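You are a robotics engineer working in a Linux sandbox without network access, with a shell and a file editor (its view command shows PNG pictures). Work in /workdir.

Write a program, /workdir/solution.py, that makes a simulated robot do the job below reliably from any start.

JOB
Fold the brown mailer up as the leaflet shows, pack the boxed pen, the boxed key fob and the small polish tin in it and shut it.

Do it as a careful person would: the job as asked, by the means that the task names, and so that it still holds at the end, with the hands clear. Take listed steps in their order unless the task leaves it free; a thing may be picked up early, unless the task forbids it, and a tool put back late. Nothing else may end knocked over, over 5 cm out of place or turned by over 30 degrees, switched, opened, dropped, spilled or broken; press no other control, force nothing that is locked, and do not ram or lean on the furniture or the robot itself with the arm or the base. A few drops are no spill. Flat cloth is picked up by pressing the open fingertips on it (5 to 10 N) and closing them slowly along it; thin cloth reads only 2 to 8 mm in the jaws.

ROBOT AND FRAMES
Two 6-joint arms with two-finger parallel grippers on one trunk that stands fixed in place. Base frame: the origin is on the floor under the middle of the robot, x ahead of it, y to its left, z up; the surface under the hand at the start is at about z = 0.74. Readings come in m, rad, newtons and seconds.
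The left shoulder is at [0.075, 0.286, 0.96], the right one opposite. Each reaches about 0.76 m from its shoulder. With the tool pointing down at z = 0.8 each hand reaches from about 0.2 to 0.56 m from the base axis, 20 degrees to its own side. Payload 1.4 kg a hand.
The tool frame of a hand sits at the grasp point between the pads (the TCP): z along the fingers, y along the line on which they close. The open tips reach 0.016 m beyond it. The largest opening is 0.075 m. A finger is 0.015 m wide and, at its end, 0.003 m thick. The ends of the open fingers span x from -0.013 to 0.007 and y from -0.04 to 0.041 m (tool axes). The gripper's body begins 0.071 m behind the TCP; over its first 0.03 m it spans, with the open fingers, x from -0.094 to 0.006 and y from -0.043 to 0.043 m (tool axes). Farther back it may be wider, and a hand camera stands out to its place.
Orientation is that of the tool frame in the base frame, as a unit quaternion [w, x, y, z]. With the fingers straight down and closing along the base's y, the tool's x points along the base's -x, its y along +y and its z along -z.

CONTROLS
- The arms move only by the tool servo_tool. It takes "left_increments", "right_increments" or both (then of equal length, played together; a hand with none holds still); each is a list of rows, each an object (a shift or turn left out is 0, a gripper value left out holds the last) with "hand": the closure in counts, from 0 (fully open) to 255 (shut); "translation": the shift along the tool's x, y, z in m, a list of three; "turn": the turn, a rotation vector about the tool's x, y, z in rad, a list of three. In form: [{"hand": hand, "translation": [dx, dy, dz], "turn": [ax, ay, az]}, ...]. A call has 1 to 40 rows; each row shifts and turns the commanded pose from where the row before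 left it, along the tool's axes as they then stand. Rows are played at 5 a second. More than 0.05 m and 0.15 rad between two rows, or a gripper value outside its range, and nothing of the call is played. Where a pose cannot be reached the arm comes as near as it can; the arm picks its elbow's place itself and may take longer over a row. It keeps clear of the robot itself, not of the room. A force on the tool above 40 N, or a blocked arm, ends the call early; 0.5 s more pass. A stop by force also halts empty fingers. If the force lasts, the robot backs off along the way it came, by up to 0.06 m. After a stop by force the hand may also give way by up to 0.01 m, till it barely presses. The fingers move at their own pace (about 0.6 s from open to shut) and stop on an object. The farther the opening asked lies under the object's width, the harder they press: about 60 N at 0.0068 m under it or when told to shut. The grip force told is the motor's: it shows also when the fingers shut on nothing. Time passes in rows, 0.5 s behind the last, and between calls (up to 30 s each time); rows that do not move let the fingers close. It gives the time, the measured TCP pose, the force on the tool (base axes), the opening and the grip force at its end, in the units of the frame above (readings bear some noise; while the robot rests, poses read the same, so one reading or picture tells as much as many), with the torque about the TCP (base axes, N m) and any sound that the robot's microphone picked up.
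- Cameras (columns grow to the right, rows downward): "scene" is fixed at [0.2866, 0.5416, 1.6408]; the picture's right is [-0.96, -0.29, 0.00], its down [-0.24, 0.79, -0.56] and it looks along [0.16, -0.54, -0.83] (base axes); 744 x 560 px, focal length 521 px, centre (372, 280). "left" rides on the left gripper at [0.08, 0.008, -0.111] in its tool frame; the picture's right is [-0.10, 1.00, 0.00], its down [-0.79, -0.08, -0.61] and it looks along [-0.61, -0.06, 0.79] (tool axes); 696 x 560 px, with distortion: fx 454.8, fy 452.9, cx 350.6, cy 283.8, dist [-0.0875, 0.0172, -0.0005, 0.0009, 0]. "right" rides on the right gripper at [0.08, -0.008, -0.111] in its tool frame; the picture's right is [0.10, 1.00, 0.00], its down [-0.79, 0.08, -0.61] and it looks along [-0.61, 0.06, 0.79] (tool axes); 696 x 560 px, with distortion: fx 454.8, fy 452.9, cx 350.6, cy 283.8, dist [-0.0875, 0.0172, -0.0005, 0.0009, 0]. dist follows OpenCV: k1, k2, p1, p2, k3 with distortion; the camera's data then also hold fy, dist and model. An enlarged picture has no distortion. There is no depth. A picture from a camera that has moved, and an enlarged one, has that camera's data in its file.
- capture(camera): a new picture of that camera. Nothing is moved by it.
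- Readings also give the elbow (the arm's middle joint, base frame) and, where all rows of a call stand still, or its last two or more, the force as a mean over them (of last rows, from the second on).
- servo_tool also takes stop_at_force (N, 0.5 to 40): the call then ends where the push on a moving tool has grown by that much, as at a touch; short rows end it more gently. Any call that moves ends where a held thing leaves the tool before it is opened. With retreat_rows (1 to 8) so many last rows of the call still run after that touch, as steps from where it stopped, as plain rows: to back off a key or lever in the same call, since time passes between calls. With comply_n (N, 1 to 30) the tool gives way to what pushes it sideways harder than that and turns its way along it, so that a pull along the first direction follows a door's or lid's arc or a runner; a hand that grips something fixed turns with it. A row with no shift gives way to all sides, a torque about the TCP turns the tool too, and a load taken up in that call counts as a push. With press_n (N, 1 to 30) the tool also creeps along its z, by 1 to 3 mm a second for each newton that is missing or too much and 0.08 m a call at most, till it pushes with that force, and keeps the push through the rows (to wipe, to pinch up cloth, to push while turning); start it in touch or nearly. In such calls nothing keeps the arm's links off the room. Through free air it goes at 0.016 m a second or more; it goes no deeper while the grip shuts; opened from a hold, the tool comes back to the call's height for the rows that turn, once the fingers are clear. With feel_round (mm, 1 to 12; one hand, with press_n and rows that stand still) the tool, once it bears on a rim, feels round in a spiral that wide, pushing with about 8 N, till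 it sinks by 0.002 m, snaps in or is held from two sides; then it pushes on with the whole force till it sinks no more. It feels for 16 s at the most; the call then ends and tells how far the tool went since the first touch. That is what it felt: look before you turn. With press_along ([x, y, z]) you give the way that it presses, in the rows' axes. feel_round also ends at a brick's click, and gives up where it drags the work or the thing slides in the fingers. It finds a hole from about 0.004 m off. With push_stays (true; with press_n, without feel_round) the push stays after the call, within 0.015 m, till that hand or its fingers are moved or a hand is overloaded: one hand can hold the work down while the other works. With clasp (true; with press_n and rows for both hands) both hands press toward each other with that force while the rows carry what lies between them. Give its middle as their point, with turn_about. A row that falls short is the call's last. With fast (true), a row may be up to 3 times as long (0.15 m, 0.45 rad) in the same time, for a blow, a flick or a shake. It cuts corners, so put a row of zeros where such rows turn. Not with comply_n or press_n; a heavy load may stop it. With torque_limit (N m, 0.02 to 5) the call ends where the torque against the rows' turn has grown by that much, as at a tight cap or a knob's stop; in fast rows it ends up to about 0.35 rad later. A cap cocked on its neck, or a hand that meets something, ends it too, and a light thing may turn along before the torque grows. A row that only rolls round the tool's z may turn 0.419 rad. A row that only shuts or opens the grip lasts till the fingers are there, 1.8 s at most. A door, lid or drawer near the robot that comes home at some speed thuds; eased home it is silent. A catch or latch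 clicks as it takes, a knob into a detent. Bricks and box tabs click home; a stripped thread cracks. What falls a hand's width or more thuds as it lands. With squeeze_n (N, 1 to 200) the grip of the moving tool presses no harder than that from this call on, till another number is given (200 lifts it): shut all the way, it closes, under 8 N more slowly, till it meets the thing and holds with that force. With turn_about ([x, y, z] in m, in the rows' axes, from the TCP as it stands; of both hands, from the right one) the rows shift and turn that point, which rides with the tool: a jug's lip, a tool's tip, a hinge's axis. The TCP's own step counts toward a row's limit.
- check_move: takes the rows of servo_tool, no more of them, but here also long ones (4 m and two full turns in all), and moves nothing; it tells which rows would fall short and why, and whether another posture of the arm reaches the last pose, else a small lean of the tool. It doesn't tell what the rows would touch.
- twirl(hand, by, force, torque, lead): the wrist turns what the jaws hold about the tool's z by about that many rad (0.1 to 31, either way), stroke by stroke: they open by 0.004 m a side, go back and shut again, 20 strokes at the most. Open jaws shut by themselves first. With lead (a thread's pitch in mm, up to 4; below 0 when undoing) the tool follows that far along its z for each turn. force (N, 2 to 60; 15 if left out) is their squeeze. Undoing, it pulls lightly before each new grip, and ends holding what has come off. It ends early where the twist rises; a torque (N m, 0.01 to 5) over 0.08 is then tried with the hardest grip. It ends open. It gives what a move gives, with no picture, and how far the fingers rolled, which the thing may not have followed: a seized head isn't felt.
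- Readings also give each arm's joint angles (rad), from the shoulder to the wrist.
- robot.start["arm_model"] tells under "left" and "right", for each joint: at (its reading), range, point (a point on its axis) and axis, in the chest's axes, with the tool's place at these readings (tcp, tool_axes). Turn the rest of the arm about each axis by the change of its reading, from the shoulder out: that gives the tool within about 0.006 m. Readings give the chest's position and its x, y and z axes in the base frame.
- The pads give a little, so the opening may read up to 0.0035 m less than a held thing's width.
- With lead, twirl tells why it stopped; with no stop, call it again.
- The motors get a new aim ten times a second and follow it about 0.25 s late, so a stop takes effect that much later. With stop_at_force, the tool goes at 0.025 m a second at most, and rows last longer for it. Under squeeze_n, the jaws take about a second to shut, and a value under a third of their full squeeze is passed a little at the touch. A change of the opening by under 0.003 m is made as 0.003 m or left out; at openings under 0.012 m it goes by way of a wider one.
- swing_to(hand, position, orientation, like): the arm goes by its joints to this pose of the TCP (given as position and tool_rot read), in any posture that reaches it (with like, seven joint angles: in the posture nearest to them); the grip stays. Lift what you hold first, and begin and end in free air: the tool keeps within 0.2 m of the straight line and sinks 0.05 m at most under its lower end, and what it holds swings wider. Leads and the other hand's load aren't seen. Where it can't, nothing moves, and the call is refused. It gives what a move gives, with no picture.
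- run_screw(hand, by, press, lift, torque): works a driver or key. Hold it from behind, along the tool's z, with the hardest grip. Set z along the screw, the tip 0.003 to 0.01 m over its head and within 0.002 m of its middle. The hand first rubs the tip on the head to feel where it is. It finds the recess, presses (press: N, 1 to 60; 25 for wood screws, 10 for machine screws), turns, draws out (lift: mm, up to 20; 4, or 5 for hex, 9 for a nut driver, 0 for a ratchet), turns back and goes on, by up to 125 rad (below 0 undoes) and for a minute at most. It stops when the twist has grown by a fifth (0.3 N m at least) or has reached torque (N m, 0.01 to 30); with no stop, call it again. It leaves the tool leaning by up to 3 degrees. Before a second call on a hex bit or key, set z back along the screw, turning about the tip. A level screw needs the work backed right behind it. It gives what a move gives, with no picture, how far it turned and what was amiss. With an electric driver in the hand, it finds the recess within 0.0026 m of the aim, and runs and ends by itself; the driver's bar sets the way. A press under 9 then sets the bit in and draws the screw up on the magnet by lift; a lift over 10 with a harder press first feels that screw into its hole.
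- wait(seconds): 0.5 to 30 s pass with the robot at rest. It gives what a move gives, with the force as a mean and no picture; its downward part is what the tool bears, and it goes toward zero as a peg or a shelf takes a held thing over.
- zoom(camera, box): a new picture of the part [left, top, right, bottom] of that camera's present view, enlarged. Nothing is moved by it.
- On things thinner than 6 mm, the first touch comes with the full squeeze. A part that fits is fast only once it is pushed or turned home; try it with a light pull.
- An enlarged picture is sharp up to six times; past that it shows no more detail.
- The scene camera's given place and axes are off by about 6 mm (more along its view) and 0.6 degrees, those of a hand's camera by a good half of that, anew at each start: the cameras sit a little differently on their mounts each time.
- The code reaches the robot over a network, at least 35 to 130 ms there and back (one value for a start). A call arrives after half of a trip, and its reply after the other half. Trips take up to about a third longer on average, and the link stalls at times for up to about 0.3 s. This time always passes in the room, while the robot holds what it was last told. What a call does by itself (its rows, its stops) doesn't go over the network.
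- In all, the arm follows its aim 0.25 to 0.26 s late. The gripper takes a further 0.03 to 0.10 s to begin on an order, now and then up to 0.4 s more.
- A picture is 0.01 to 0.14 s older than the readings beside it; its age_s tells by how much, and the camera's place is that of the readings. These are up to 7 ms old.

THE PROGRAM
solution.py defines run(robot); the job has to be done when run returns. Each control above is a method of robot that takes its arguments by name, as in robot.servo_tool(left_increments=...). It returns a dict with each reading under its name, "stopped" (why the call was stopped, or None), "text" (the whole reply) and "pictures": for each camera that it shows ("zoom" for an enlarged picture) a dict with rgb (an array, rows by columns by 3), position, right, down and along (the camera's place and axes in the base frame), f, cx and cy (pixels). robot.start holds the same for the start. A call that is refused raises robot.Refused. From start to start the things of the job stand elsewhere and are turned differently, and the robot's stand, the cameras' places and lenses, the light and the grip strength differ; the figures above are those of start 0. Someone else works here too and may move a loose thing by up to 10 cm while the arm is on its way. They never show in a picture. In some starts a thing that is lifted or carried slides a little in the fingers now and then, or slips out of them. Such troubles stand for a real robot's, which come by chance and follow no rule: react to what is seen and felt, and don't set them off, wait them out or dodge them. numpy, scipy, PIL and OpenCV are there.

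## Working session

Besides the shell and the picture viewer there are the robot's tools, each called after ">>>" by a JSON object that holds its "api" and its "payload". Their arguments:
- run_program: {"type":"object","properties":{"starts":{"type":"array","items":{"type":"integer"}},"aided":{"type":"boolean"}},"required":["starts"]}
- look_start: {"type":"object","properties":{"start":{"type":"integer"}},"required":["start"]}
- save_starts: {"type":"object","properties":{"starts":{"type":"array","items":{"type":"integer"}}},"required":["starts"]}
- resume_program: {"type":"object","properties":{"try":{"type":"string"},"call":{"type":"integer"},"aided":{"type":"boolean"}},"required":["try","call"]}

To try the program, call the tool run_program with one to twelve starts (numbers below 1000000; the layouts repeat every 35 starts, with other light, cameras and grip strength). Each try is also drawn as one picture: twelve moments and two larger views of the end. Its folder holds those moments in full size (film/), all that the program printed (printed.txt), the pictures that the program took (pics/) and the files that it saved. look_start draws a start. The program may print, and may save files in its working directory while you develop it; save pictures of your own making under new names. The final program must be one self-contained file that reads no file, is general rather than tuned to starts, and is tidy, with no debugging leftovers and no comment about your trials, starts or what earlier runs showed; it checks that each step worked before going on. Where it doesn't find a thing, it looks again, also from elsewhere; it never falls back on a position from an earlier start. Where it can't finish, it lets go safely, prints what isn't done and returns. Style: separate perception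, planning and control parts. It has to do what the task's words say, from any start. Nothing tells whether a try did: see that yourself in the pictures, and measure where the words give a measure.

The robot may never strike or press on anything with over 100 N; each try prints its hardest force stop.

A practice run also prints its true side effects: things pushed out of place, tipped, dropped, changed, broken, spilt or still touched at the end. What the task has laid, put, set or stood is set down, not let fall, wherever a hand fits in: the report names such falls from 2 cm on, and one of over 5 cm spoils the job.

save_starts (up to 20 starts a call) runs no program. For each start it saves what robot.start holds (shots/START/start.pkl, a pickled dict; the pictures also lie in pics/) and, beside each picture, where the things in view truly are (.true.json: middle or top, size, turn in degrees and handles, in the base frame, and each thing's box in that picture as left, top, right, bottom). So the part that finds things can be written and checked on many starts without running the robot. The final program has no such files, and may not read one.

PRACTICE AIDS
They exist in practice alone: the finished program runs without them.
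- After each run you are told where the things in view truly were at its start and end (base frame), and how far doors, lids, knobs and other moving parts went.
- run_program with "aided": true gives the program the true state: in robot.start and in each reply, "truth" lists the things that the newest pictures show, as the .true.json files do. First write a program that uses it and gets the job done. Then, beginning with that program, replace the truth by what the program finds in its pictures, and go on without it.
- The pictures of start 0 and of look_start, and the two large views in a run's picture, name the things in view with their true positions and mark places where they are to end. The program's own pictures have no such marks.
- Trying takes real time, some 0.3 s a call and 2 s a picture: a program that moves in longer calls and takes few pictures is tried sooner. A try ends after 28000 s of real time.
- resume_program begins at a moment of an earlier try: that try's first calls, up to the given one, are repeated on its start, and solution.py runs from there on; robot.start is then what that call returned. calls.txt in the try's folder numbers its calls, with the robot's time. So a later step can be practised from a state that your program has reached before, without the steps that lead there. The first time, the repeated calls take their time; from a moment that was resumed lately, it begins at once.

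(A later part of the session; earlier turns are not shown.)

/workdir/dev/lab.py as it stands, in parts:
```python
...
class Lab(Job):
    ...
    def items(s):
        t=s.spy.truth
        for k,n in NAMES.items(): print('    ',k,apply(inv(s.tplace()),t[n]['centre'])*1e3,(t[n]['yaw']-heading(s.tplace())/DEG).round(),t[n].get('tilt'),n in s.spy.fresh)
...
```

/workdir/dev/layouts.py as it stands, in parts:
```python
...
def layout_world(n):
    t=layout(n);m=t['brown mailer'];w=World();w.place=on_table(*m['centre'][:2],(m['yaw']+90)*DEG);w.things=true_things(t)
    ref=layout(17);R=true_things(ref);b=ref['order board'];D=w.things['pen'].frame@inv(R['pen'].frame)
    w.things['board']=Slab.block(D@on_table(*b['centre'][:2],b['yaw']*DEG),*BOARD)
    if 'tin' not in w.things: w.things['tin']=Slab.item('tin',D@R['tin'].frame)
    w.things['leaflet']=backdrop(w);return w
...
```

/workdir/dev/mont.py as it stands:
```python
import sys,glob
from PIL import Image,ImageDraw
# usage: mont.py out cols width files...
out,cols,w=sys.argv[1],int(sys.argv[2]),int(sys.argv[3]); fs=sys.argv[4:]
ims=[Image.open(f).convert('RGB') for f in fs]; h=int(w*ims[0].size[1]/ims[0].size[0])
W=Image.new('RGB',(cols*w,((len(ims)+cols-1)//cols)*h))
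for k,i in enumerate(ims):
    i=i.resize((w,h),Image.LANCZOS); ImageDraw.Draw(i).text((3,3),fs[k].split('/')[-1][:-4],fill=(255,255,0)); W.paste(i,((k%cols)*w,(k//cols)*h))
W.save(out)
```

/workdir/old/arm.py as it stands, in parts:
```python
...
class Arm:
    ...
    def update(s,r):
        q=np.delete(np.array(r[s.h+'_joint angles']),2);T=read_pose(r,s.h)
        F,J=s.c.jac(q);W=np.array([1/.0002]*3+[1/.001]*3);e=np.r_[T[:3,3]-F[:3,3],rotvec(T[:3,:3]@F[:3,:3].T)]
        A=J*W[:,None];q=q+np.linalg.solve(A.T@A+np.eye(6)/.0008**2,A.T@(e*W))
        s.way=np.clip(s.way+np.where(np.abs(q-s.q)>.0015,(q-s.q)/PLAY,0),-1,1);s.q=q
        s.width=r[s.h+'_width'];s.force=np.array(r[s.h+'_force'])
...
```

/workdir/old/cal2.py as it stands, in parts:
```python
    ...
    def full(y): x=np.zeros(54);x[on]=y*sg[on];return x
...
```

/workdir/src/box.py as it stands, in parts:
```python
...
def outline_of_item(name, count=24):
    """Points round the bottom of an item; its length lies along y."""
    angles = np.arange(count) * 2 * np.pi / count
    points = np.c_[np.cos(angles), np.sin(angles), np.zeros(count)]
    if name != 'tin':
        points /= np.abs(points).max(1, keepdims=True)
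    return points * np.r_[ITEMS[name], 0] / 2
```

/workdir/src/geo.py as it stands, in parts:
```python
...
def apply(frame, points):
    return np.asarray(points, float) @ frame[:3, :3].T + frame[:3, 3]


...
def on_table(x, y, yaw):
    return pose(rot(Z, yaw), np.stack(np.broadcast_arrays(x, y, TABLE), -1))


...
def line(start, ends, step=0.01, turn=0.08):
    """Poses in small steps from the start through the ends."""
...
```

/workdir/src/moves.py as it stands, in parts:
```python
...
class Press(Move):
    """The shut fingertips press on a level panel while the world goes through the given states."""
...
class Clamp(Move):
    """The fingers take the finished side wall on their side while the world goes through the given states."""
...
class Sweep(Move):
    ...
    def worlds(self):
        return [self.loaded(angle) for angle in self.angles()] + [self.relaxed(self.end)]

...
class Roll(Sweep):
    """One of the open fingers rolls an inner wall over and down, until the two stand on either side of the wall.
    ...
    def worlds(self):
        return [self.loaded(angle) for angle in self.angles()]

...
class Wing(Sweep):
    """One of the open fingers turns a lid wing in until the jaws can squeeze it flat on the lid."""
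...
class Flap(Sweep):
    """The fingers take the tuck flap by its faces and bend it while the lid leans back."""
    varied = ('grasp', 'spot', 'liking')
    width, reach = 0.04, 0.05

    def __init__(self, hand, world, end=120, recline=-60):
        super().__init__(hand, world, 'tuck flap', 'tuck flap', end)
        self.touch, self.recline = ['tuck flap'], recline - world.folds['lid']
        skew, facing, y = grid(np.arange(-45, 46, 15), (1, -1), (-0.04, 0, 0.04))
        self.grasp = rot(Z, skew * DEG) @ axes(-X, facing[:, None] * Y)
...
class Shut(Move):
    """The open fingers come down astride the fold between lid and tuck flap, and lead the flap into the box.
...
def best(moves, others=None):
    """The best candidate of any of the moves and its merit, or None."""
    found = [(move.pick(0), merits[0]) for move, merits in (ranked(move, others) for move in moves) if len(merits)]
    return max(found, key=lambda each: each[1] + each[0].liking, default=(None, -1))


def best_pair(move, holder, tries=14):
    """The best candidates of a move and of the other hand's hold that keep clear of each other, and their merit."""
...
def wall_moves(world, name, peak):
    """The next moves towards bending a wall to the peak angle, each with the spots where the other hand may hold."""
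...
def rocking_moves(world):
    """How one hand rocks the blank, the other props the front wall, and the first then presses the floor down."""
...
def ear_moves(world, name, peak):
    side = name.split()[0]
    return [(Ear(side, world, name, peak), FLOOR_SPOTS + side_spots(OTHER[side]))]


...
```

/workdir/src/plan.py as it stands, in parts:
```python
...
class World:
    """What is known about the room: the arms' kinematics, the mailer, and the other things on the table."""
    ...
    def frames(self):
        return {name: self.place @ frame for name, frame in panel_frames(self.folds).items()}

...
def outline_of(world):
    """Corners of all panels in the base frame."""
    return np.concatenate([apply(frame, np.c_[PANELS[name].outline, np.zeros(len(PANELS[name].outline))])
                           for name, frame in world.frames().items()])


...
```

```bash
cd /workdir; ls runs/046_start17 old; for r in 027 032 046 051 052 067 074 078 079 082; do echo "== $r"; cat runs/${r}_start17/*.py 2>/dev/null | tail -n +4 | cut -c1-260; done
```

```text
old:
arm.py
cal1.pkl
cal1.py
cal2.py
cal3.py
ctl.py
exp.py
fb.py
fr.py
harness.py
prof.py
rect.py
shove.py
sid.py
sid2.py
tab.py
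tab2.py
tips.py
tips2.py
util.py
zero.py

runs/046_start17:
calls.txt
ck_back.pkl
ck_fail.pkl
ck_front.pkl
ck_prop.pkl
film
film.png
log.txt
pics
printed.txt
solution.py
== 027
def run(robot):
    j=Lab(Spy(robot));j.begin();j.save('cal');w=j.world
    wing=lambda w,e,d:Hook('left',w,'back wall','left lid wing',e,[(.2372,.112),(.2345,.1195)],(.94,.34),d)
    m=wing(w.but(folds={'back wall':12}),120,.012)
    m,p,q=best_pair(m,Press('right',[w]+m.worlds(),FLOOR_SPOTS));j.tell(m,q);j.tell(p)
    j.hold(p);j.save('held')
    m,q=best([wing(w,38,0)],j.arms['right'].spheres());j.tell(m,q);j.fold(m);j.sync();j.save('a')
    for e in (70,100,118):
        m,q=best([wing(w,e,.012)],j.arms['right'].spheres());j.tell(m,q);j.fold(m);j.sync();j.body.look('left');j.save('b%d'%e)
== 032
def run(robot):
    j=restore(robot,'029_start17/ck_drag.pkl');w=j.world;w.things['leaflet']=backdrop(w.but(on_table(.341,.09,21*DEG)))
    j.crease('back wall',wall_moves,25,85)
    j.drag(on_table(.415,.14,13*DEG));j.sync();j.save('b30')
    j.crease('back wall',wall_moves,80,85);j.save('back')
    j.crease('front wall',wall_moves,80,85);j.save('front')
    for s in HANDS:
        for e in ('back','front'): j.crease(f'{s} {e} ear',ear_moves,75,84);j.save(s+e)
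== 046
def run(robot):
    j=restore(robot,'032_start17/ck_b30.pkl');w=j.world;b=j.body
    j.prop_front();j.sync('right');j.note('propped');j.save('prop')
    j.crease('back wall',wall_moves,72,85);j.save('back')
    j.crease('front wall',wall_moves,78,85);j.save('front')
    for n in ('right back ear','right front ear','left back ear','left front ear'): j.crease(n,ear_moves,75,85)
    j.save('ears')
== 051
def run(robot):
    j=restore(robot,'046_start17/ck_front.pkl');w=j.world;b=j.body
    for n in ('right back ear','right front ear','left back ear','left front ear'): j.crease(n,ear_moves,72,85);j.save(SHORT[n])
== 052
def run(robot):
    j=restore(robot,'051_start17/ck_LFE.pkl');w=j.world;b=j.body
    n='right outer wall'
    for k in range(4):
        m=j.brace(wall_moves(w,n,110));j.tell(m);j.fold(m);j.sync('right');j.note('side')
        if m.end>100: break
    j.save('side')
    j.roll('right');j.sync('right');j.note('rolled');j.save('roll')
== 067
def run(robot):
    j=restore(robot,'052_start17/ck_side.pkl');w=j.world;b=j.body
    j.let_go()
    j.tug('left','back wall',lambda:j.fold(j.plan(Recline('right',w.but(),-14))))
    j.tug('left','front wall')
    j.save('tugged')
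    j.crease('left outer wall',wall_moves,38,58);j.save('sides')
    m=j.brace([(Roll('right',w.but(),'right'),FLOOR_SPOTS)]);j.tell(m);j.roll(m)
    b.bear('right',-10*Z);j.let_go();j.sync();j.m=m;j.save('pinched')
    j.tug('left','front wall');j.tug('left','back wall');j.save('upright')
    m2=j.plan(Roll('left',w.but(),'left'));j.roll(m2);j.m2=m2;j.save('both')
    b.look('left')
    b.bear('right',0*Z);b.grip('right',.03,squeeze_n=200);j.note('open',m);b.pinch('right',25);j.note('pinch',m)
    b.look('right')
    for h in HANDS: b.grip(h,.06,squeeze_n=200);j.note('open',m)
    j.save('open')
== 074
def run(robot):
    j=restore(robot,'052_start17/ck_side.pkl');w=j.world;b=j.body
    j.crease('left outer wall',wall_moves,38,58);j.save('sides')
    m=j.brace([(Roll('right',w.but()),FLOOR_SPOTS)]);j.tell(m);j.m=m;j.roll(m);j.save('pinched')
    j.lock(m);j.let_go();b.pinch('right',20);b.bear('right',-8*Z);j.sync();j.save('one')
    m2=j.plan(Roll('left',w.but()));j.m2=m2;j.roll(m2);j.save('pinched2');j.lock(m2)
    b.bear('right',0*Z)
    for mm in (m,m2):
        b.grip(mm.hand,.05,squeeze_n=200);b.go(mm.hand,shift(Z*.075)@mm.astride());j.park(mm.hand)
    j.sync();j.note('end');j.save('tray')
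== 078
def run(robot):
    j=restore(robot,'076_start17/ck_swept.pkl');w=j.world;b=j.body;a=j.arms['left'];m=j.m2
    out=w.place[:3,1]
    b.go('left',m.astride(.004),step=.005);j.note('astride',m)
    b.grip('left',.032);j.note('32',m)
    b.settle('left',.002,3);j.note('settled',m)
    for k in range(12):
        b.pinch('left',60,12);j.note('pinch %.4f'%a.width,m)
        if a.width<.0100: break
    w.folds=m.loaded(270).folds
    j.save('pinched2')
    a.contact=HEEL
    b.bear('left',3*out);b.grip('left',.013);j.note('loose %.4f'%a.width,m)
    b.go('left',m.astride(-.002),step=.003,force=3*out);j.note('down',m)
    for f in (6,10,14,18,22,26,30,34):
        b.bear('left',3*out+f*m.thrust);j.note('press %d'%f,m)
        if b.clicks>2: break
    b.bear('left',0*Z);a.contact=Z*TIP
    b.bear('right',0*Z)
    for h in HANDS:
        b.grip(h,.05,squeeze_n=200);b.go(h,shift(Z*.075)@j.arms[h].goal);j.sync();j.park(h)
    j.sync();j.note('end');j.save('tray')
== 079
def run(robot):
    j=restore(robot,'078_start17/ck_tray.pkl');w=j.world;b=j.body;j.holder=None
    w.folds.update({'front wall':89,'back wall':88,'lid':8})
    m=Wing('left',w.but());m,h,s=best_pair(m,Clamp('right',m.worlds()));j.tell(m,s);j.tell(h)
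    j.clamp(h);j.note('clamped',h);j.save('clamped')
    j.fold_wing(m);j.sync('left');j.note('wing');j.save('wing1')
    m=j.plan(Flap('left',w.but()));j.fold_flap(m);j.sync('left');j.note('flap');j.save('flap')
    j.unclamp();j.park('right');j.sync()
    m=Wing('right',w.but());m,h,s=best_pair(m,Clamp('left',m.worlds()));j.tell(m,s);j.tell(h)
    j.clamp(h);j.note('clamped',h);j.fold_wing(m);j.sync('right');j.note('wing');j.unclamp()
    for h in HANDS: j.park(h)
    j.sync();j.note('end');j.save('flaps')
== 082
def run(robot):
    j=restore(robot,'079_start17/ck_wing1.pkl');w=j.world;b=j.body;j.sync()
    m=j.plan(Flap('left',w.but()));j.fold_flap(m);j.sync('left');j.note('flap');lid=w.folds['lid'];j.save('flap')
    j.unclamp();j.park('right');j.sync()
    m=Wing('right',w.but());m,h,s=best_pair(m,Clamp('left',m.worlds()));j.tell(m,s);j.tell(h)
    j.clamp(h);j.note('clamped',h);j.fold_wing(m);j.sync('right');j.note('wing');j.unclamp()
    for h in HANDS: j.park(h)
    j.save('flaps')
    j.sync();w.folds.update({'front wall':89,'back wall':89,'lid':lid})
    for k in ('pen','fob','tin'):
        j.pack(k);j.sync('right');j.note(k);j.items();j.save(k)
    j.park('right');j.sync('left');w.folds.update({'front wall':89,'back wall':89,'lid':lid})
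    m=j.plan(Shut('left',w.but()));j.shut(m);j.save('shut');j.sync('left');j.note('look')
    j.park('left');j.sync();j.note('end')
```

```bash
cd /workdir; for r in 032 046 051 052; do echo "== $r"; grep -v -E 'stage|settled|  in ' runs/${r}_start17/log.txt | sed -E 's/\[[^]]*\] F\[[^]]*\] k[0-9.]+//' | cut -c1-150; done
```

```text
== 032
Press right  0 z [ 1.6  1.5 -9.8] x [-6.2  7.8  0.2] spot [-10.  30.   3.] f  1.23
Hook left back wall 30 z [-1.  -2.2 -9.7] x [-3.6  9.2 -1.7] spot [234.5 119.5   0. ] f 0.9 
  off 66 145s [-2.2  1.4 -1. ] (0.366 0.132 0.741 y17 t0) BW=5
Press right  0 z [ 2.8  5.4 -7.9] x [-4.1 -6.8 -6.1] spot [-30.  30.   3.] f  0.79
Hook left back wall 90 z [ 0.3 -5.2 -8.5] x [-3.7  7.9 -4.9] spot [234.5 119.5   0. ] f 0.5 
  off 88 180s [-1.6  3.3 -0.3] (0.366 0.132 0.741 y17 t0) BW=29
Press right  0 z [ 1.6  1.5 -9.8] x [-7.7 -6.1 -2.2] spot [   0. -140.    3.] f  
Press left  0 z [  0.   0. -10.] x [-9.5  3.   0. ] spot [  0. 140.   3.] f  
CK b30 107
Press right  0 z [ 3.   3.  -9.1] x [-3.6 -8.4 -4. ] spot [-30.  30.   3.] f  0.71
Hook left back wall 90 z [-0.9 -3.7 -9.2] x [ 2.5 -9.1  3.4] spot [234.5 119.5   0. ] f 0.15 
  off 122 239s [-0.8  0.7 -0.6] (0.404 0.140 0.741 y15 t0) BW=37
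Press right  0 z [ 3.   3.  -9.1] x [-5.9  8.1  0.7] spot [ -20. -165.    3.] f  0.48
Hook left back wall 154 z [-0.  -7.3 -6.8] x [-3.4  6.4 -6.9] spot [234.5 119.5   0. ] f 0.0 
  off 143 282s [1.  2.4 2.6] (0.396 0.140 0.742 y17 t0) BW~75 L=11
  File "solution.py", line 8, in run
    j.crease('back wall',wall_moves,80,85);j.save('back')
    ~~~~~~~~^^^^^^^^^^^^^^^^^^^^^^^^^^^^^^
  File "/workdir/src/job.py", line 136, in crease
    move = self.brace(moves(self.world, name, peak))
  File "/workdir/src/job.py", line 123, in brace
    raise Trouble(f'no way to fold the {options[0][0].name}')
geo.Trouble: no way to fold the back wall

real 166
== 046
Rock left back wall 12 z [ 3.  -0.8 -9.5] x [-0.3 10.  -0.9] spot [160.  20.   3.] f 0.0 
Prop right front wall 42 z [ 5.7 -0.  -8.2] x [ -0. -10.   0.] spot [-131.5  -75.     0. ] f 0 
Press left  0 z [-4.3 -4.3 -7.9] x [ 0.8  8.6 -5.1] spot [ 10. -80.   3.] f  
  under 118 227s  (0.407 0.141 0.761 y15 t18) BW=29
  off 120 231s  (0.407 0.141 0.761 y15 t18) BW=29
  pressed 124 238s  (0.403 0.140 0.741 y15 t0) FW=15 BW=29
  off 128 245s  (0.403 0.140 0.741 y15 t0) FW=11 BW=29
  propped 130 245s  (0.403 0.140 0.741 y15 t0) FW=11 BW=29
CK prop 130
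Press right  0 z [ 3.   3.  -9.1] x [-5.9  8.1  0.7] spot [ -20. -165.    3.] f  0.35
Hook left back wall 154 z [-0.1 -2.6 -9.7] x [-0.3 -9.7  2.6] spot [234.5 119.5   0. ] f 0.0 
  off 156 296s  (0.403 0.140 0.742 y15 t0) FW=11 BW~78 L=10
CK back 158
Press right  0 z [ 3.   7.  -6.4] x [-9.5  1.5 -2.8] spot [-10. -80.   3.] f  0.69
Hook left front wall 90 z [ 3.  -5.  -8.1] x [ 1.7  8.7 -4.7] spot [-131.5  -75.     0. ] f 0.15 
  off 175 330s  (0.403 0.141 0.741 y15 t0) FW=44 BW=78 L=10
Press right  0 z [ 1.1  4.1 -9.1] x [-9.3  3.7  0.6] spot [  20. -165.    3.] f  0.61
Hook left front wall 154 z [ 2.6 -0.  -9.7] x [-0. 10. -0.] spot [-131.5  -40.     0. ] f 0.0 
  off 197 366s  (0.407 0.144 0.742 y13 t0) FW=78 BW=78 L=10 LFE=-3 RFE=-3
Hook left front wall 162 z [ 5.  -0.  -8.7] x [-0. 10. -0.] spot [-131.5   75.     0. ] f 0.0 
  off 211 385s  (0.428 0.151 0.742 y7 t0) FW=84 BW=76 L~10 LFE=-8 RFE=-8
CK front 213
Press left  0 z [ 2.4 -5.6 -7.9] x [-9.7 -2.  -1.5] spot [-10. -30.   3.] f  0.45
Push right right back ear 154 z [ 1.3  6.4 -7.5] x [-8.2  5.   2.8] spot [ 115. -135.    0.] f 0.3 
  off 233 420s  (0.428 0.151 0.741 y7 t0) FW=83 BW=56 L=6 LFE=-8 RFE=-8 RBE=75
Push right right front ear 154 z [ 3.1  5.4 -7.8] x [-3.  -7.3 -6.2] spot [-115. -135.    0.] f 0.3 
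  off 248 444s  (0.428 0.151 0.741 y7 t0) FW=84 BW=56 L=6 LFE=-8 RBE=75
Press left  0 z [ 1.7 -3.9 -9.1] x [-8.6 -5.1  0.6] spot [ 10. -80.   3.] f  0.31
Push right right front ear 174 z [-2.3  5.4 -8.1] x [-6.1  5.7  5.5] spot [-115. -135.    0.] f 0.0 
  off 273 485s  (0.440 0.165 0.741 y0 t0) FW=84 BW=58 L=6 LFE=-8 RFE=3 RBE=75
CK fail 275
  File "solution.py", line 9, in run
    for n in ('right back ear','right front ear','left back ear','left front ear'): j.crease(n,ear_moves,75,85)
                                                                                    ~~~~~~~~^^^^^^^^^^^^^^^^^^^
  File "/workdir/src/job.py", line 138, in crease
    move = self.brace(moves(self.world, name, peak))
  File "/workdir/src/job.py", line 124, in brace
    raise Trouble(f'no way to fold the {options[0][0].name}')
geo.Trouble: no way to fold the right front ear

real 308
== 051
Press left  0 z [ 5.4 -2.8 -7.9] x [-8.4 -1.4 -5.2] spot [ 10. -30.   3.] f0.00 0.40
Ear right right back ear 154 z [ 1.1  8.2 -5.6] x [-9.9  1.2 -0.3] spot [  92. -146.    0.] f0.28 
  off 233 421s  (0.428 0.151 0.741 y7 t0) FW=83 BW=61 L=9 LFE=-8 RFE=-8 RBE=80
CK RBE 235
Ear right right front ear 154 z [ 2.9  4.9 -8.2] x [-4.1  8.4  3.6] spot [ -92. -146.    0.] f0.13 
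  off 248 446s  (0.427 0.151 0.741 y7 t0) FW=78 BW=61 L=9 LFE=-8 RFE=87 RBE=80
CK RFE 250
Press right  0 z [ 5.9  1.4 -7.9] x [-7.7  3.7 -5.2] spot [ 10. -30.   3.] f0.00 0.34
Ear left left back ear 154 z [ 0.5 -8.5 -5.2] x [-9.  -2.6  3.4] spot [ 92. 146.   0.] f0.32 
  off 273 491s  (0.428 0.151 0.741 y7 t0) FW=78 BW=71 L=9 LFE=-8 LBE=81 RFE=87 RBE=80
CK LBE 275
Press right  0 z [ 2.5  3.4 -9.1] x [ 2.6 -9.3 -2.7] spot [ 30. -30.   3.] f0.00 0.44
Ear left left front ear 154 z [ 3.4 -3.5 -8.7] x [ 1.2 -9.   4.1] spot [-92. 146.   0.] f0.22 
  off 295 531s  (0.429 0.151 0.741 y7 t0) FW=77 BW=71 L=9 LFE=89 LBE=81 RFE=87 RBE=80
CK LFE 297
real 168
== 052
Press left  0 z [  0.   0. -10.] x [-7.9  6.1  0. ] spot [-30.  30.   3.] f0.00 1.16
Hook right right outer wall 30 z [ 1.7  2.4 -9.6] x [-9.8  0.4 -1.7] spot [ -30. -249.    0.] f0.60 
  off 317 570s  (0.429 0.152 0.741 y7 t0) FW=77 BW=71 L=9 LFE=89 LBE=81 RFE=87 RBE=80 RWT=5 RIW=-2
  side 319 570s  (0.429 0.152 0.741 y7 t0) FW=77 BW=71 L=9 LFE=89 LBE=81 RFE=87 RBE=80 RWT=5 RIW=-2
Hook right right outer wall 30 z [ 1.7  2.4 -9.6] x [-9.8  0.4 -1.7] spot [ -30. -249.    0.] f0.60 
  off 331 587s  (0.429 0.152 0.741 y7 t0) FW=77 BW=71 L=9 LFE=89 LBE=81 RFE=87 RBE=80 RWT=16
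  side 333 587s  (0.429 0.152 0.741 y7 t0) FW=77 BW=71 L=9 LFE=89 LBE=81 RFE=87 RBE=80 RWT=16
Press left  0 z [ 0.3 -6.1 -7.9] x [-10.   -0.8   0.2] spot [-30. -30.   3.] f0.00 0.61
Hook right right outer wall 110 z [ 3.4  4.7 -8.1] x [-9.4  1.7 -3. ] spot [ -30. -249.    0.] f0.15 
  off 354 622s  (0.429 0.152 0.741 y6 t0) FW=77 BW=69 L=9 LFE=89 LBE=81 RFE=87 RBE=80 ROW=45 RWT=18
  side 356 622s  (0.429 0.152 0.741 y6 t0) FW=77 BW=69 L=9 LFE=89 LBE=81 RFE=87 RBE=80 ROW=45 RWT=18
CK side 356
Roll right right outer wall 270 z [ 3.4  0.  -9.4] x [-9.4 -0.  -3.4] spot [   0. -231.    0.] f0.00 
  pinch 0.0334 375 649s  (0.429 0.152 0.741 y7 t0) FW=77 BW=70 L=8 LFE=89 LBE=81 RFE=90 RBE=89 ROW=90 RWT=17 RIW=109
  open 376 651s  (0.429 0.152 0.741 y7 t0) FW=77 BW=70 L=8 LFE=89 LBE=81 RFE=90 RBE=90 ROW=90 RWT=22 RIW=103
  rolled 379 653s  (0.429 0.152 0.741 y7 t0) FW=77 BW=70 L=8 LFE=89 LBE=81 RFE=87 RBE=80 ROW=62 RWT=28 RIW=73
CK roll 379
real 152
```

```bash
cd /workdir; python3 dev/layouts.py; cat dev/feas.py; cat dev/top.py; python3 dev/mont.py /tmp/m.png 6 330 $(for n in $(seq 0 22); do ls shots/$n/pics/*scene.png; done)
```

```text
 0 m 0.34 0.15 -17 far 0.66
 1 m 0.49 0.28   3 far 0.80
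 2 m 0.33 0.16  19 far 0.65
 3 m 0.41 0.23  31 far 0.71
 4 m 0.36 0.26  12 far 0.68
 5 m 0.37 0.10  12 far 0.69
 6 m 0.38 0.27 -33 far 0.68
 7 m 0.44 0.24 -24 far 0.76
 8 m 0.41 0.24 -20 far 0.73
 9 m 0.39 0.12  27 far 0.70
10 m 0.47 0.27 -14 far 0.79  board 0.54 -0.09  -76  x 0.40..0.68  leftmost 0.65 0.00
11 m 0.36 0.24  -8 far 0.69  board 0.42 -0.15   64  x 0.28..0.56  leftmost 0.34 -0.04
12 m 0.37 0.26 -31 far 0.68
13 m 0.41 0.25  10 far 0.73
14 m 0.38 0.24  16 far 0.71
15 m 0.41 0.17 -20 far 0.73
16 m 0.39 0.24  23 far 0.71
17 m 0.34 0.09  21 far 0.66  board 0.36 -0.27 -139  x 0.23..0.50  leftmost 0.33 -0.13
18 m 0.43 0.18 -21 far 0.75
19 m 0.42 0.20 -25 far 0.73
20 m 0.33 0.14 -35 far 0.63  board 0.39 -0.22  -84  x 0.26..0.52  leftmost 0.51 -0.14
21 m 0.45 0.24   0 far 0.76  board 0.49 -0.22   28  x 0.37..0.61  leftmost 0.49 -0.08
22 m 0.36 0.38 -19 far 0.68  board 0.50 -0.11  130  x 0.36..0.63  leftmost 0.55 0.02
import sys;sys.path.insert(0,'/workdir/dev')
from lab import *
from multiprocessing import Pool
W={'back wall':85,'front wall':85}
E={**W,**{f'{s} {e} ear':85 for s in HANDS for e in('back','front')}}
def side(s,a,b=0): return {f'{s} outer wall':a,f'{s} wall top':b,f'{s} inner wall':b}
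STEPS={'Bs':({},lambda w:wall_moves(w,'back wall',154)),'Bh':({'back wall':4},lambda w:wall_moves(w,'back wall',154)),'Bd':({'back wall':35},lambda w:wall_moves(w,'back wall',154)),
'Fs':({'back wall':85},lambda w:wall_moves(w,'front wall',154)),'Fh':({'back wall':85,'front wall':15},lambda w:wall_moves(w,'front wall',154)),'Fd':({'back wall':85,'front wall':46},lambda w:wall_moves(w,'front wall',154)),
**{s[0].upper()+e[0]:(W,lambda w,n=f'{s} {e} ear':ear_moves(w,n,150)) for s in HANDS for e in('back','front')}}
for s,base in(('right',E),('left',{**E,**side('right',90,90)})):
    n=f'{s} outer wall';k=s[0].upper()
    STEPS[k+'s']=(base,lambda w,n=n:wall_moves(w,n,150));STEPS[k+'h']=({**base,n:8},lambda w,n=n:wall_moves(w,n,150))
    STEPS[k+'r']=({**base,**side(s,47,15)},lambda w,s=s:[(Roll(s,w,s),FLOOR_SPOTS)])
def cell(a):
    (x,y,yaw),keys,pair=a;out=[]
    for k in keys:
        w=World();w.place=on_table(x,y,yaw*DEG);w.folds.update(STEPS[k][0])
        if pair: out.append(max(best_pair(m,Press(OTHER[m.hand],m.worlds(),sp))[2] for m,sp in STEPS[k][1](w)))
        else: out.append(best([m for m,sp in STEPS[k][1](w)])[1])
    return out
if __name__=='__main__':
    keys=sys.argv[1].split(',') if sys.argv[1]!='all' else list(STEPS);xs,ys,yaws=map(eval,sys.argv[2:5]);pair=len(sys.argv)>5
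    cells=[(x,y,a) for y in ys for a in yaws for x in xs];print(' '*15+' '.join(keys))
    with Pool(2) as p:
        for c,o in zip(cells,p.imap(cell,[(c,keys,pair) for c in cells])): print('%.2f %.2f %3d  '%c,' '.join(' .' if v<0 else '%2d'%int(v*10) for v in o),flush=True)
import sys,pickle;sys.path.insert(0,'/workdir/dev');from lab import *
ims=[]
for s in map(int,sys.argv[1:]):
    st=pickle.load(open(f'shots/{s}/start.pkl','rb'));v=View(st['pictures']['scene'])
    g=.003;Xs,Ys=np.meshgrid(np.arange(1.2,0,-g),np.arange(.95,-.65,-g),indexing='ij')
    im=v.at(v.rgb,v.px(apply(inv(v.T),np.stack([Xs,Ys,0*Xs+TABLE],-1)))).copy()
    for x in np.arange(.2,1.2,.2): im[int((1.2-x)/g),::3]=(0,255,255)
    for y in np.arange(-.6,.9,.2): im[::3,int((.95-y)/g)]=(0,255,255) if abs(y)>.01 else (255,0,0)
    cv2.putText(im,str(s),(5,25),0,.8,(255,255,0),2);ims.append(im)
cv2.imwrite('pics/top.png',np.vstack([np.hstack(ims[i:i+3]) for i in range(0,len(ims),3)])[...,::-1])
```

View /tmp/m.png

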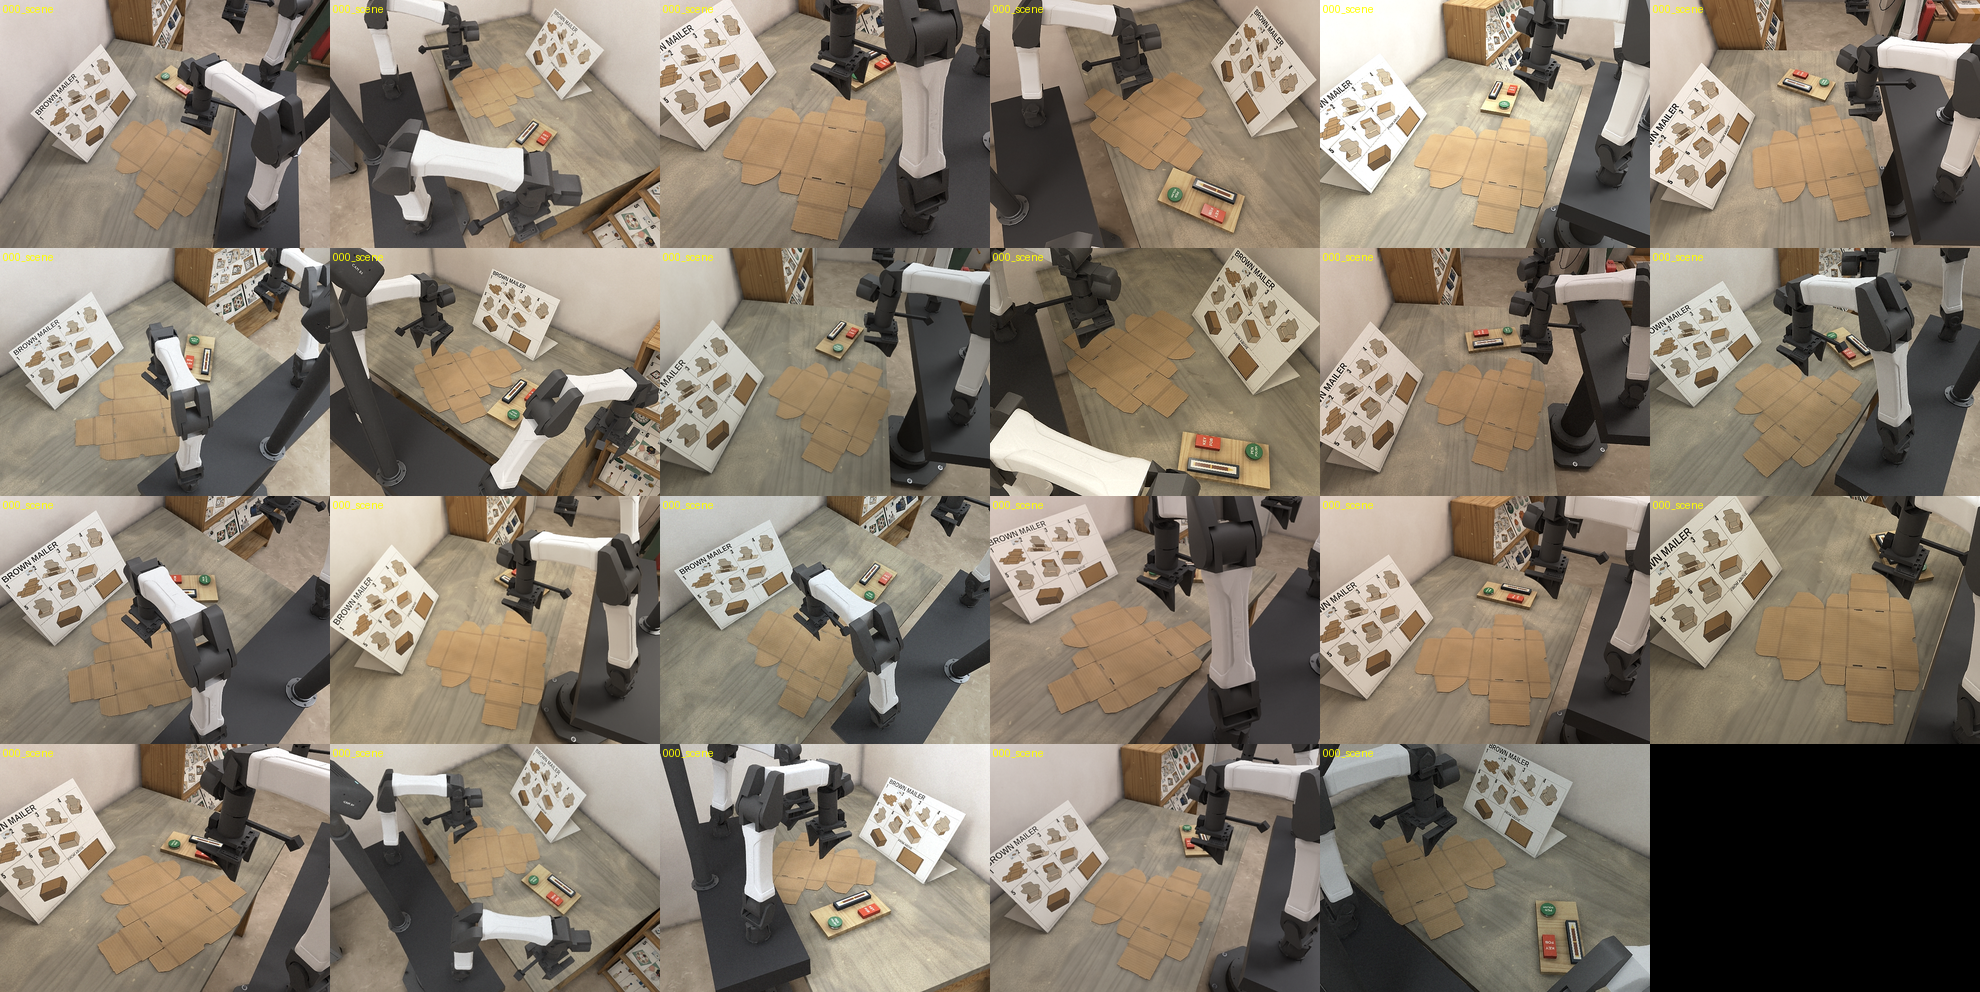

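```bash
cd /workdir; cat > /tmp/t.py <<'E'
import sys;sys.path.insert(0,'/workdir/dev')
from layouts import *
ims=[]
for n in range(23):
    w=layout_world(n);g=.003;im=np.full((260,330,3),255,np.uint8)
    px=lambda P:np.c_[(.65-P[:,1])/g,(.88-P[:,0])/g].astype(np.int32)
    def draw(w,c):
        for k,f in w.frames().items(): cv2.polylines(im,[px(apply(f,np.c_[PANELS[k].outline,0*PANELS[k].outline[:,0]]))],True,c)
    draw(w,(0,90,200));draw(w.but(on_table(.41,.14,15*DEG)),(200,160,160))
    B=apply(w.things['board'].frame,[(x*.065,y*.125,0) for x,y in((1,1),(1,-1),(-1,-1),(-1,1))]);cv2.polylines(im,[px(B)],True,(0,120,0),2)
    for k in ITEMS: cv2.polylines(im,[px(apply(w.things[k].frame,outline_of_item(k)))],True,(0,0,0))
    for x in (outline_of(w)[:,0].max()+.025,outline_of(w)[:,0].min()-.01): cv2.line(im,(0,int((.88-x)/g)),(330,int((.88-x)/g)),(0,0,255))
    cv2.putText(im,str(n),(5,25),0,.8,(0,0,0),2);im[:,-1]=im[-1]=0;ims.append(im)
ims.append(im*0)
cv2.imwrite('/tmp/m.png',np.vstack([np.hstack(ims[i:i+6]) for i in range(0,24,6)]))
E
python3 /tmp/t.py
```

```text
(no output)
```

View /tmp/m.png

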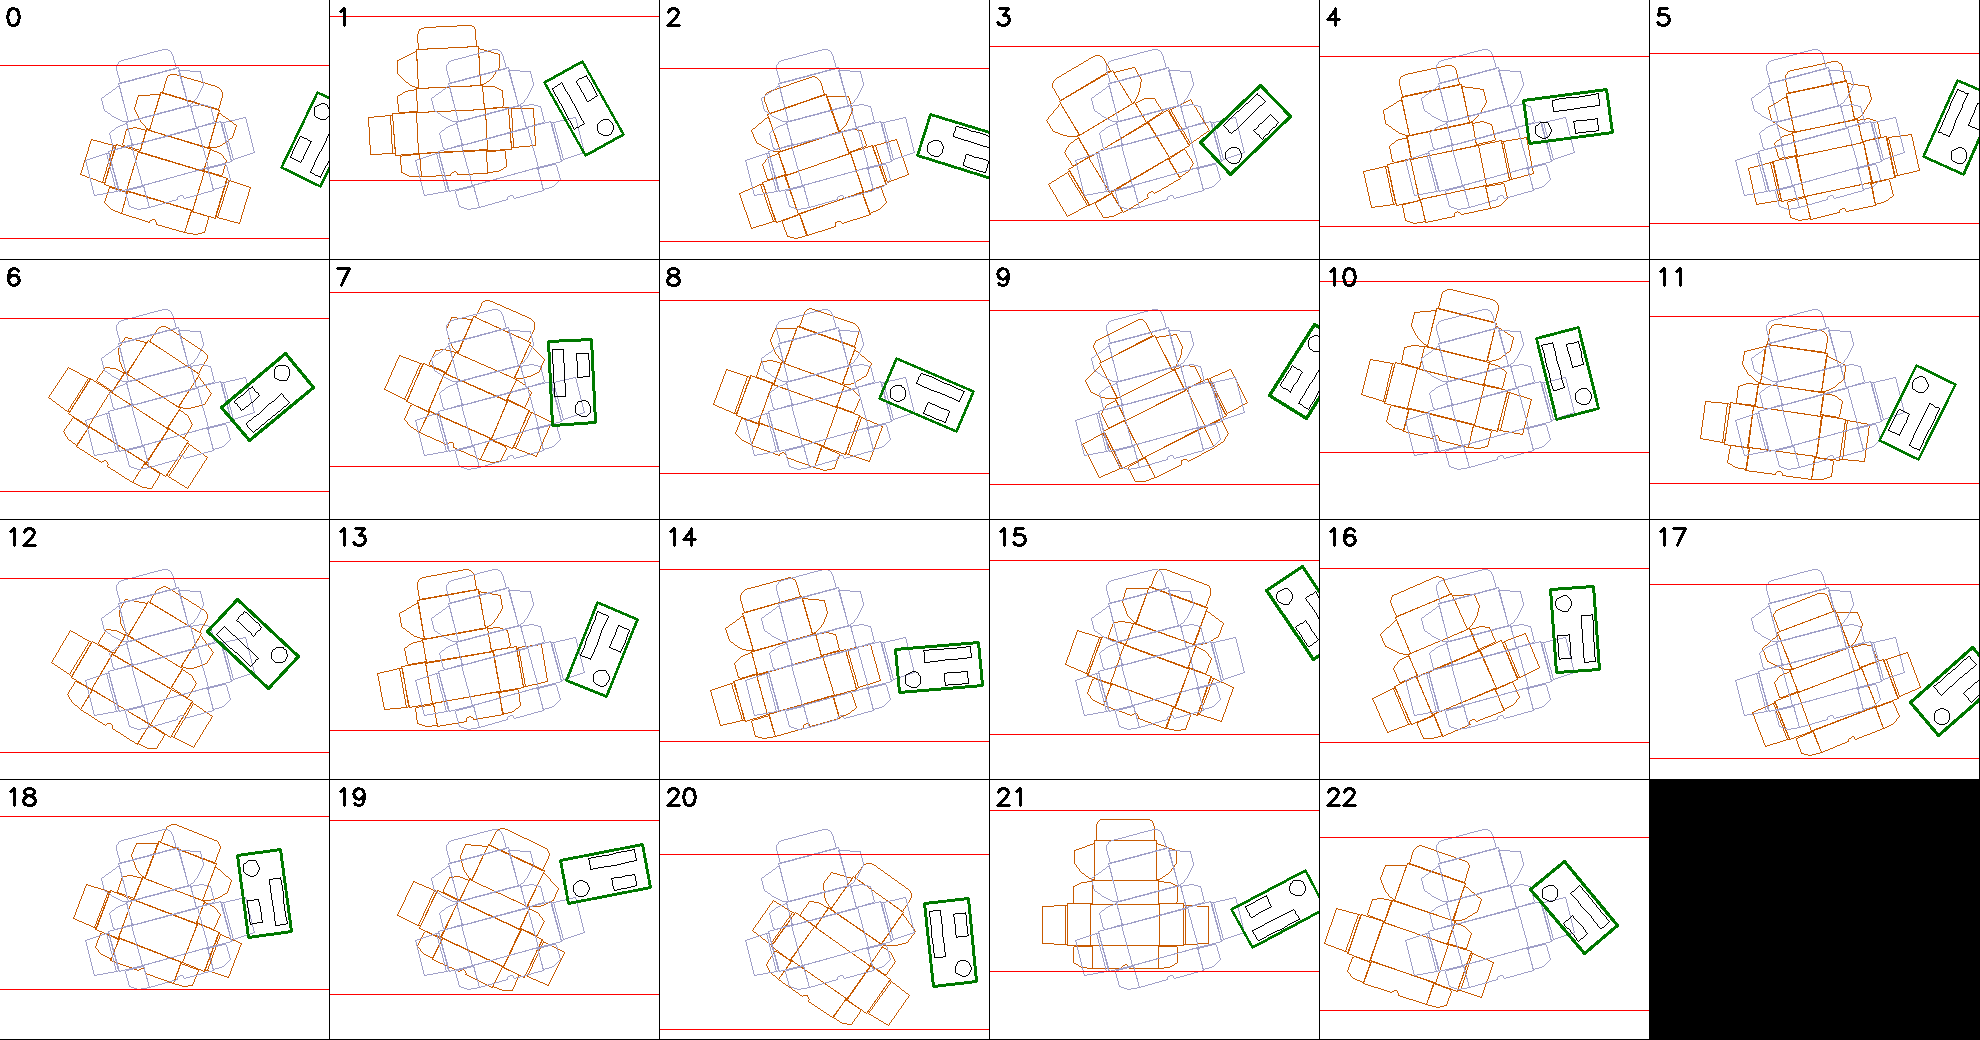

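```bash
cd /workdir; cat > dev/feas.py <<'E'
import os;os.environ['OMP_NUM_THREADS']=os.environ['OPENBLAS_NUM_THREADS']='1'
import sys;sys.path.insert(0,'/workdir/dev')
from lab import *
from multiprocessing import Pool
W={'back wall':78,'front wall':80,'lid':8}
E={**W,**{f'{s} {e} ear':85 for s in HANDS for e in('back','front')}}
def side(s,a,b=0,c=0): return {f'{s} outer wall':a,f'{s} wall top':b,f'{s} inner wall':c}
T={**E,'back wall':89,'front wall':89,**side('left',90,89,91),**side('right',90,89,91)}
P={**T,'lid':-22,'tuck flap':55,'left lid wing':96,'right lid wing':96}
def pair(opts): return max(best_pair(m,Press(OTHER[m.hand],m.worlds(),sp))[2] for m,sp in opts)
def clamped(m): return best_pair(m,Clamp(OTHER[m.hand],m.worlds()))[2]
def rk(w):
    try: rocking_moves(w);return .9
    except Trouble: return -1
def put(w,n): return best([Put('right',w,n,PITCHES)])[1]
wm=lambda n,p=154:lambda w:pair(wall_moves(w,n,p))
STEPS={'Bs':({},wm('back wall')),'Bh':({'back wall':5},wm('back wall')),'Bd':({'back wall':33},wm('back wall')),
'Rk':({'back wall':33},rk),'Fh':({**W,'front wall':11},wm('front wall')),'Fd':({**W,'front wall':44},wm('front wall')),
**{s[0].upper()+e[0]:(W,lambda w,n=f'{s} {e} ear':pair(ear_moves(w,n,154))) for s in HANDS for e in('back','front')}}
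for s in HANDS[::-1]:
    n=f'{s} outer wall';k=s[0].upper()
    STEPS[k+'s']=(E,wm(n,110));STEPS[k+'h']=({**E,**side(s,0,16)},wm(n,110))
    STEPS[k+'r']=({**E,**side(s,45,18),**side(OTHER[s],45,18)},lambda w,s=s:pair([(Roll(s,w),FLOOR_SPOTS)]))
    STEPS[k+'w']=(T,lambda w,s=s:clamped(Wing(s,w)))
STEPS['Fl']=(T,lambda w:clamped(Flap('left',w)));STEPS['Pp']=(P,lambda w:put(w,'pen'));STEPS['Pf']=(P,lambda w:put(w,'fob'));STEPS['Sh']=(P,lambda w:best([Shut('left',w)])[1])
def cell(a):
    (x,y,yaw),keys=a;out=[];ts=[]
    for k in keys:
        w=World();w.place=on_table(x,y,yaw*DEG);w.folds.update(STEPS[k][0]);t=time.time();out.append(STEPS[k][1](w));ts.append(time.time()-t)
    return out,ts
if __name__=='__main__':
    keys=sys.argv[1].split(',') if sys.argv[1]!='all' else list(STEPS);xs,ys,yaws=map(eval,sys.argv[2:5])
    cells=[(x,y,a) for y in ys for a in yaws for x in xs];print(' '*15+' '.join(keys));TS=[]
    with Pool(2) as p:
        for c,(o,ts) in zip(cells,p.imap(cell,[(c,keys) for c in cells])): TS.append(ts);print('%.2f %.2f %3d  '%c,' '.join(' .' if v<-.9 else '%2d'%int(max(v,0)*10) for v in o),flush=True)
    print('time',np.mean(TS,0))
E
time python3 dev/feas.py all "[.41]" "[.14,.26]" "[-15,15]"
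```

```text
               Bs Bh Bd Rk Fh Fd Lb Lf Rb Rf Rs Rh Rr Rw Ls Lh Lr Lw Fl Pp Pf Sh
0.41 0.14 -15    .  .  2  9  5  6  2  6  5  5 11  5  9  5 12  .  9  .  4  4  7  5
0.41 0.14  15    6  6  2  9  5  5  4  5  3  6 11  2  9  2 11  4  8  7  6  4  8  7
0.41 0.26 -15    .  .  0  9  5  6  .  4  4  4  8  .  3  6  9  .  4  .  .  5  2  7
0.41 0.26  15    .  .  3  9  6  5  4  3  4  5  .  .  9  4  7  .  4  2  6  5  3  7
time [0.3 0.4 2.1 2.4 3.5 6.3 3.2 4.1 3.9 4.5 0.6 1.  1.2 0.2 0.7 1.6 1.  0.1 0.1 0.1 1.2 0.1]
real	1m21.706s
user	2m16.841s
sys	0m15.076s
```

```bash
cd /workdir; nohup sh -c 'python3 dev/feas.py Bs,Bh,Rs,Rh,Rr,Ls,Lh,Lr,Rw,Lw,Fl,Pp,Pf,Sh "[.33,.37,.41,.45]" "[.14,.20,.26,.32]" "range(-45,61,15)" > /tmp/feas1.txt; python3 dev/feas.py Bd,Rk,Fh,Fd,Lb,Lf,Rb,Rf "[.39,.43,.47]" "[.14,.21,.28]" "range(-30,46,15)" > /tmp/feas2.txt' >/dev/null 2>&1 &
ls runs/051_start17/pics runs/074_start17/pics | tr '\n' ' '; python3 dev/mont.py /tmp/m.png 3 660 $(ls runs/051_start17/pics/*.png | head -6)
```

```text
runs/051_start17/pics: 250_scene.json 250_scene.png 272_right.json 272_right.png 273_scene.json 273_scene.png 288_right.json 288_right.png 289_scene.json 289_scene.png 314_left.json 314_left.png 315_scene.json 315_scene.png 337_left.json 337_left.png 338_scene.json 338_scene.png  runs/074_start17/pics: 407_scene.json 407_scene.png 428_left.json 428_left.png 429_scene.json 429_scene.png 441_left.json 441_left.png 442_scene.json 442_scene.png 458_left.json 458_left.png 459_scene.json 459_scene.png 488_scene.json 488_scene.png 500_left.json 500_left.png 501_scene.json 501_scene.png 502_scene.json 502_scene.png 514_left.json 514_left.png 515_scene.json 515_scene.png 516_scene.json 516_scene.png 528_left.json 528_left.png 529_scene.json 529_scene.png 551_scene.json 551_scene.png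 
```

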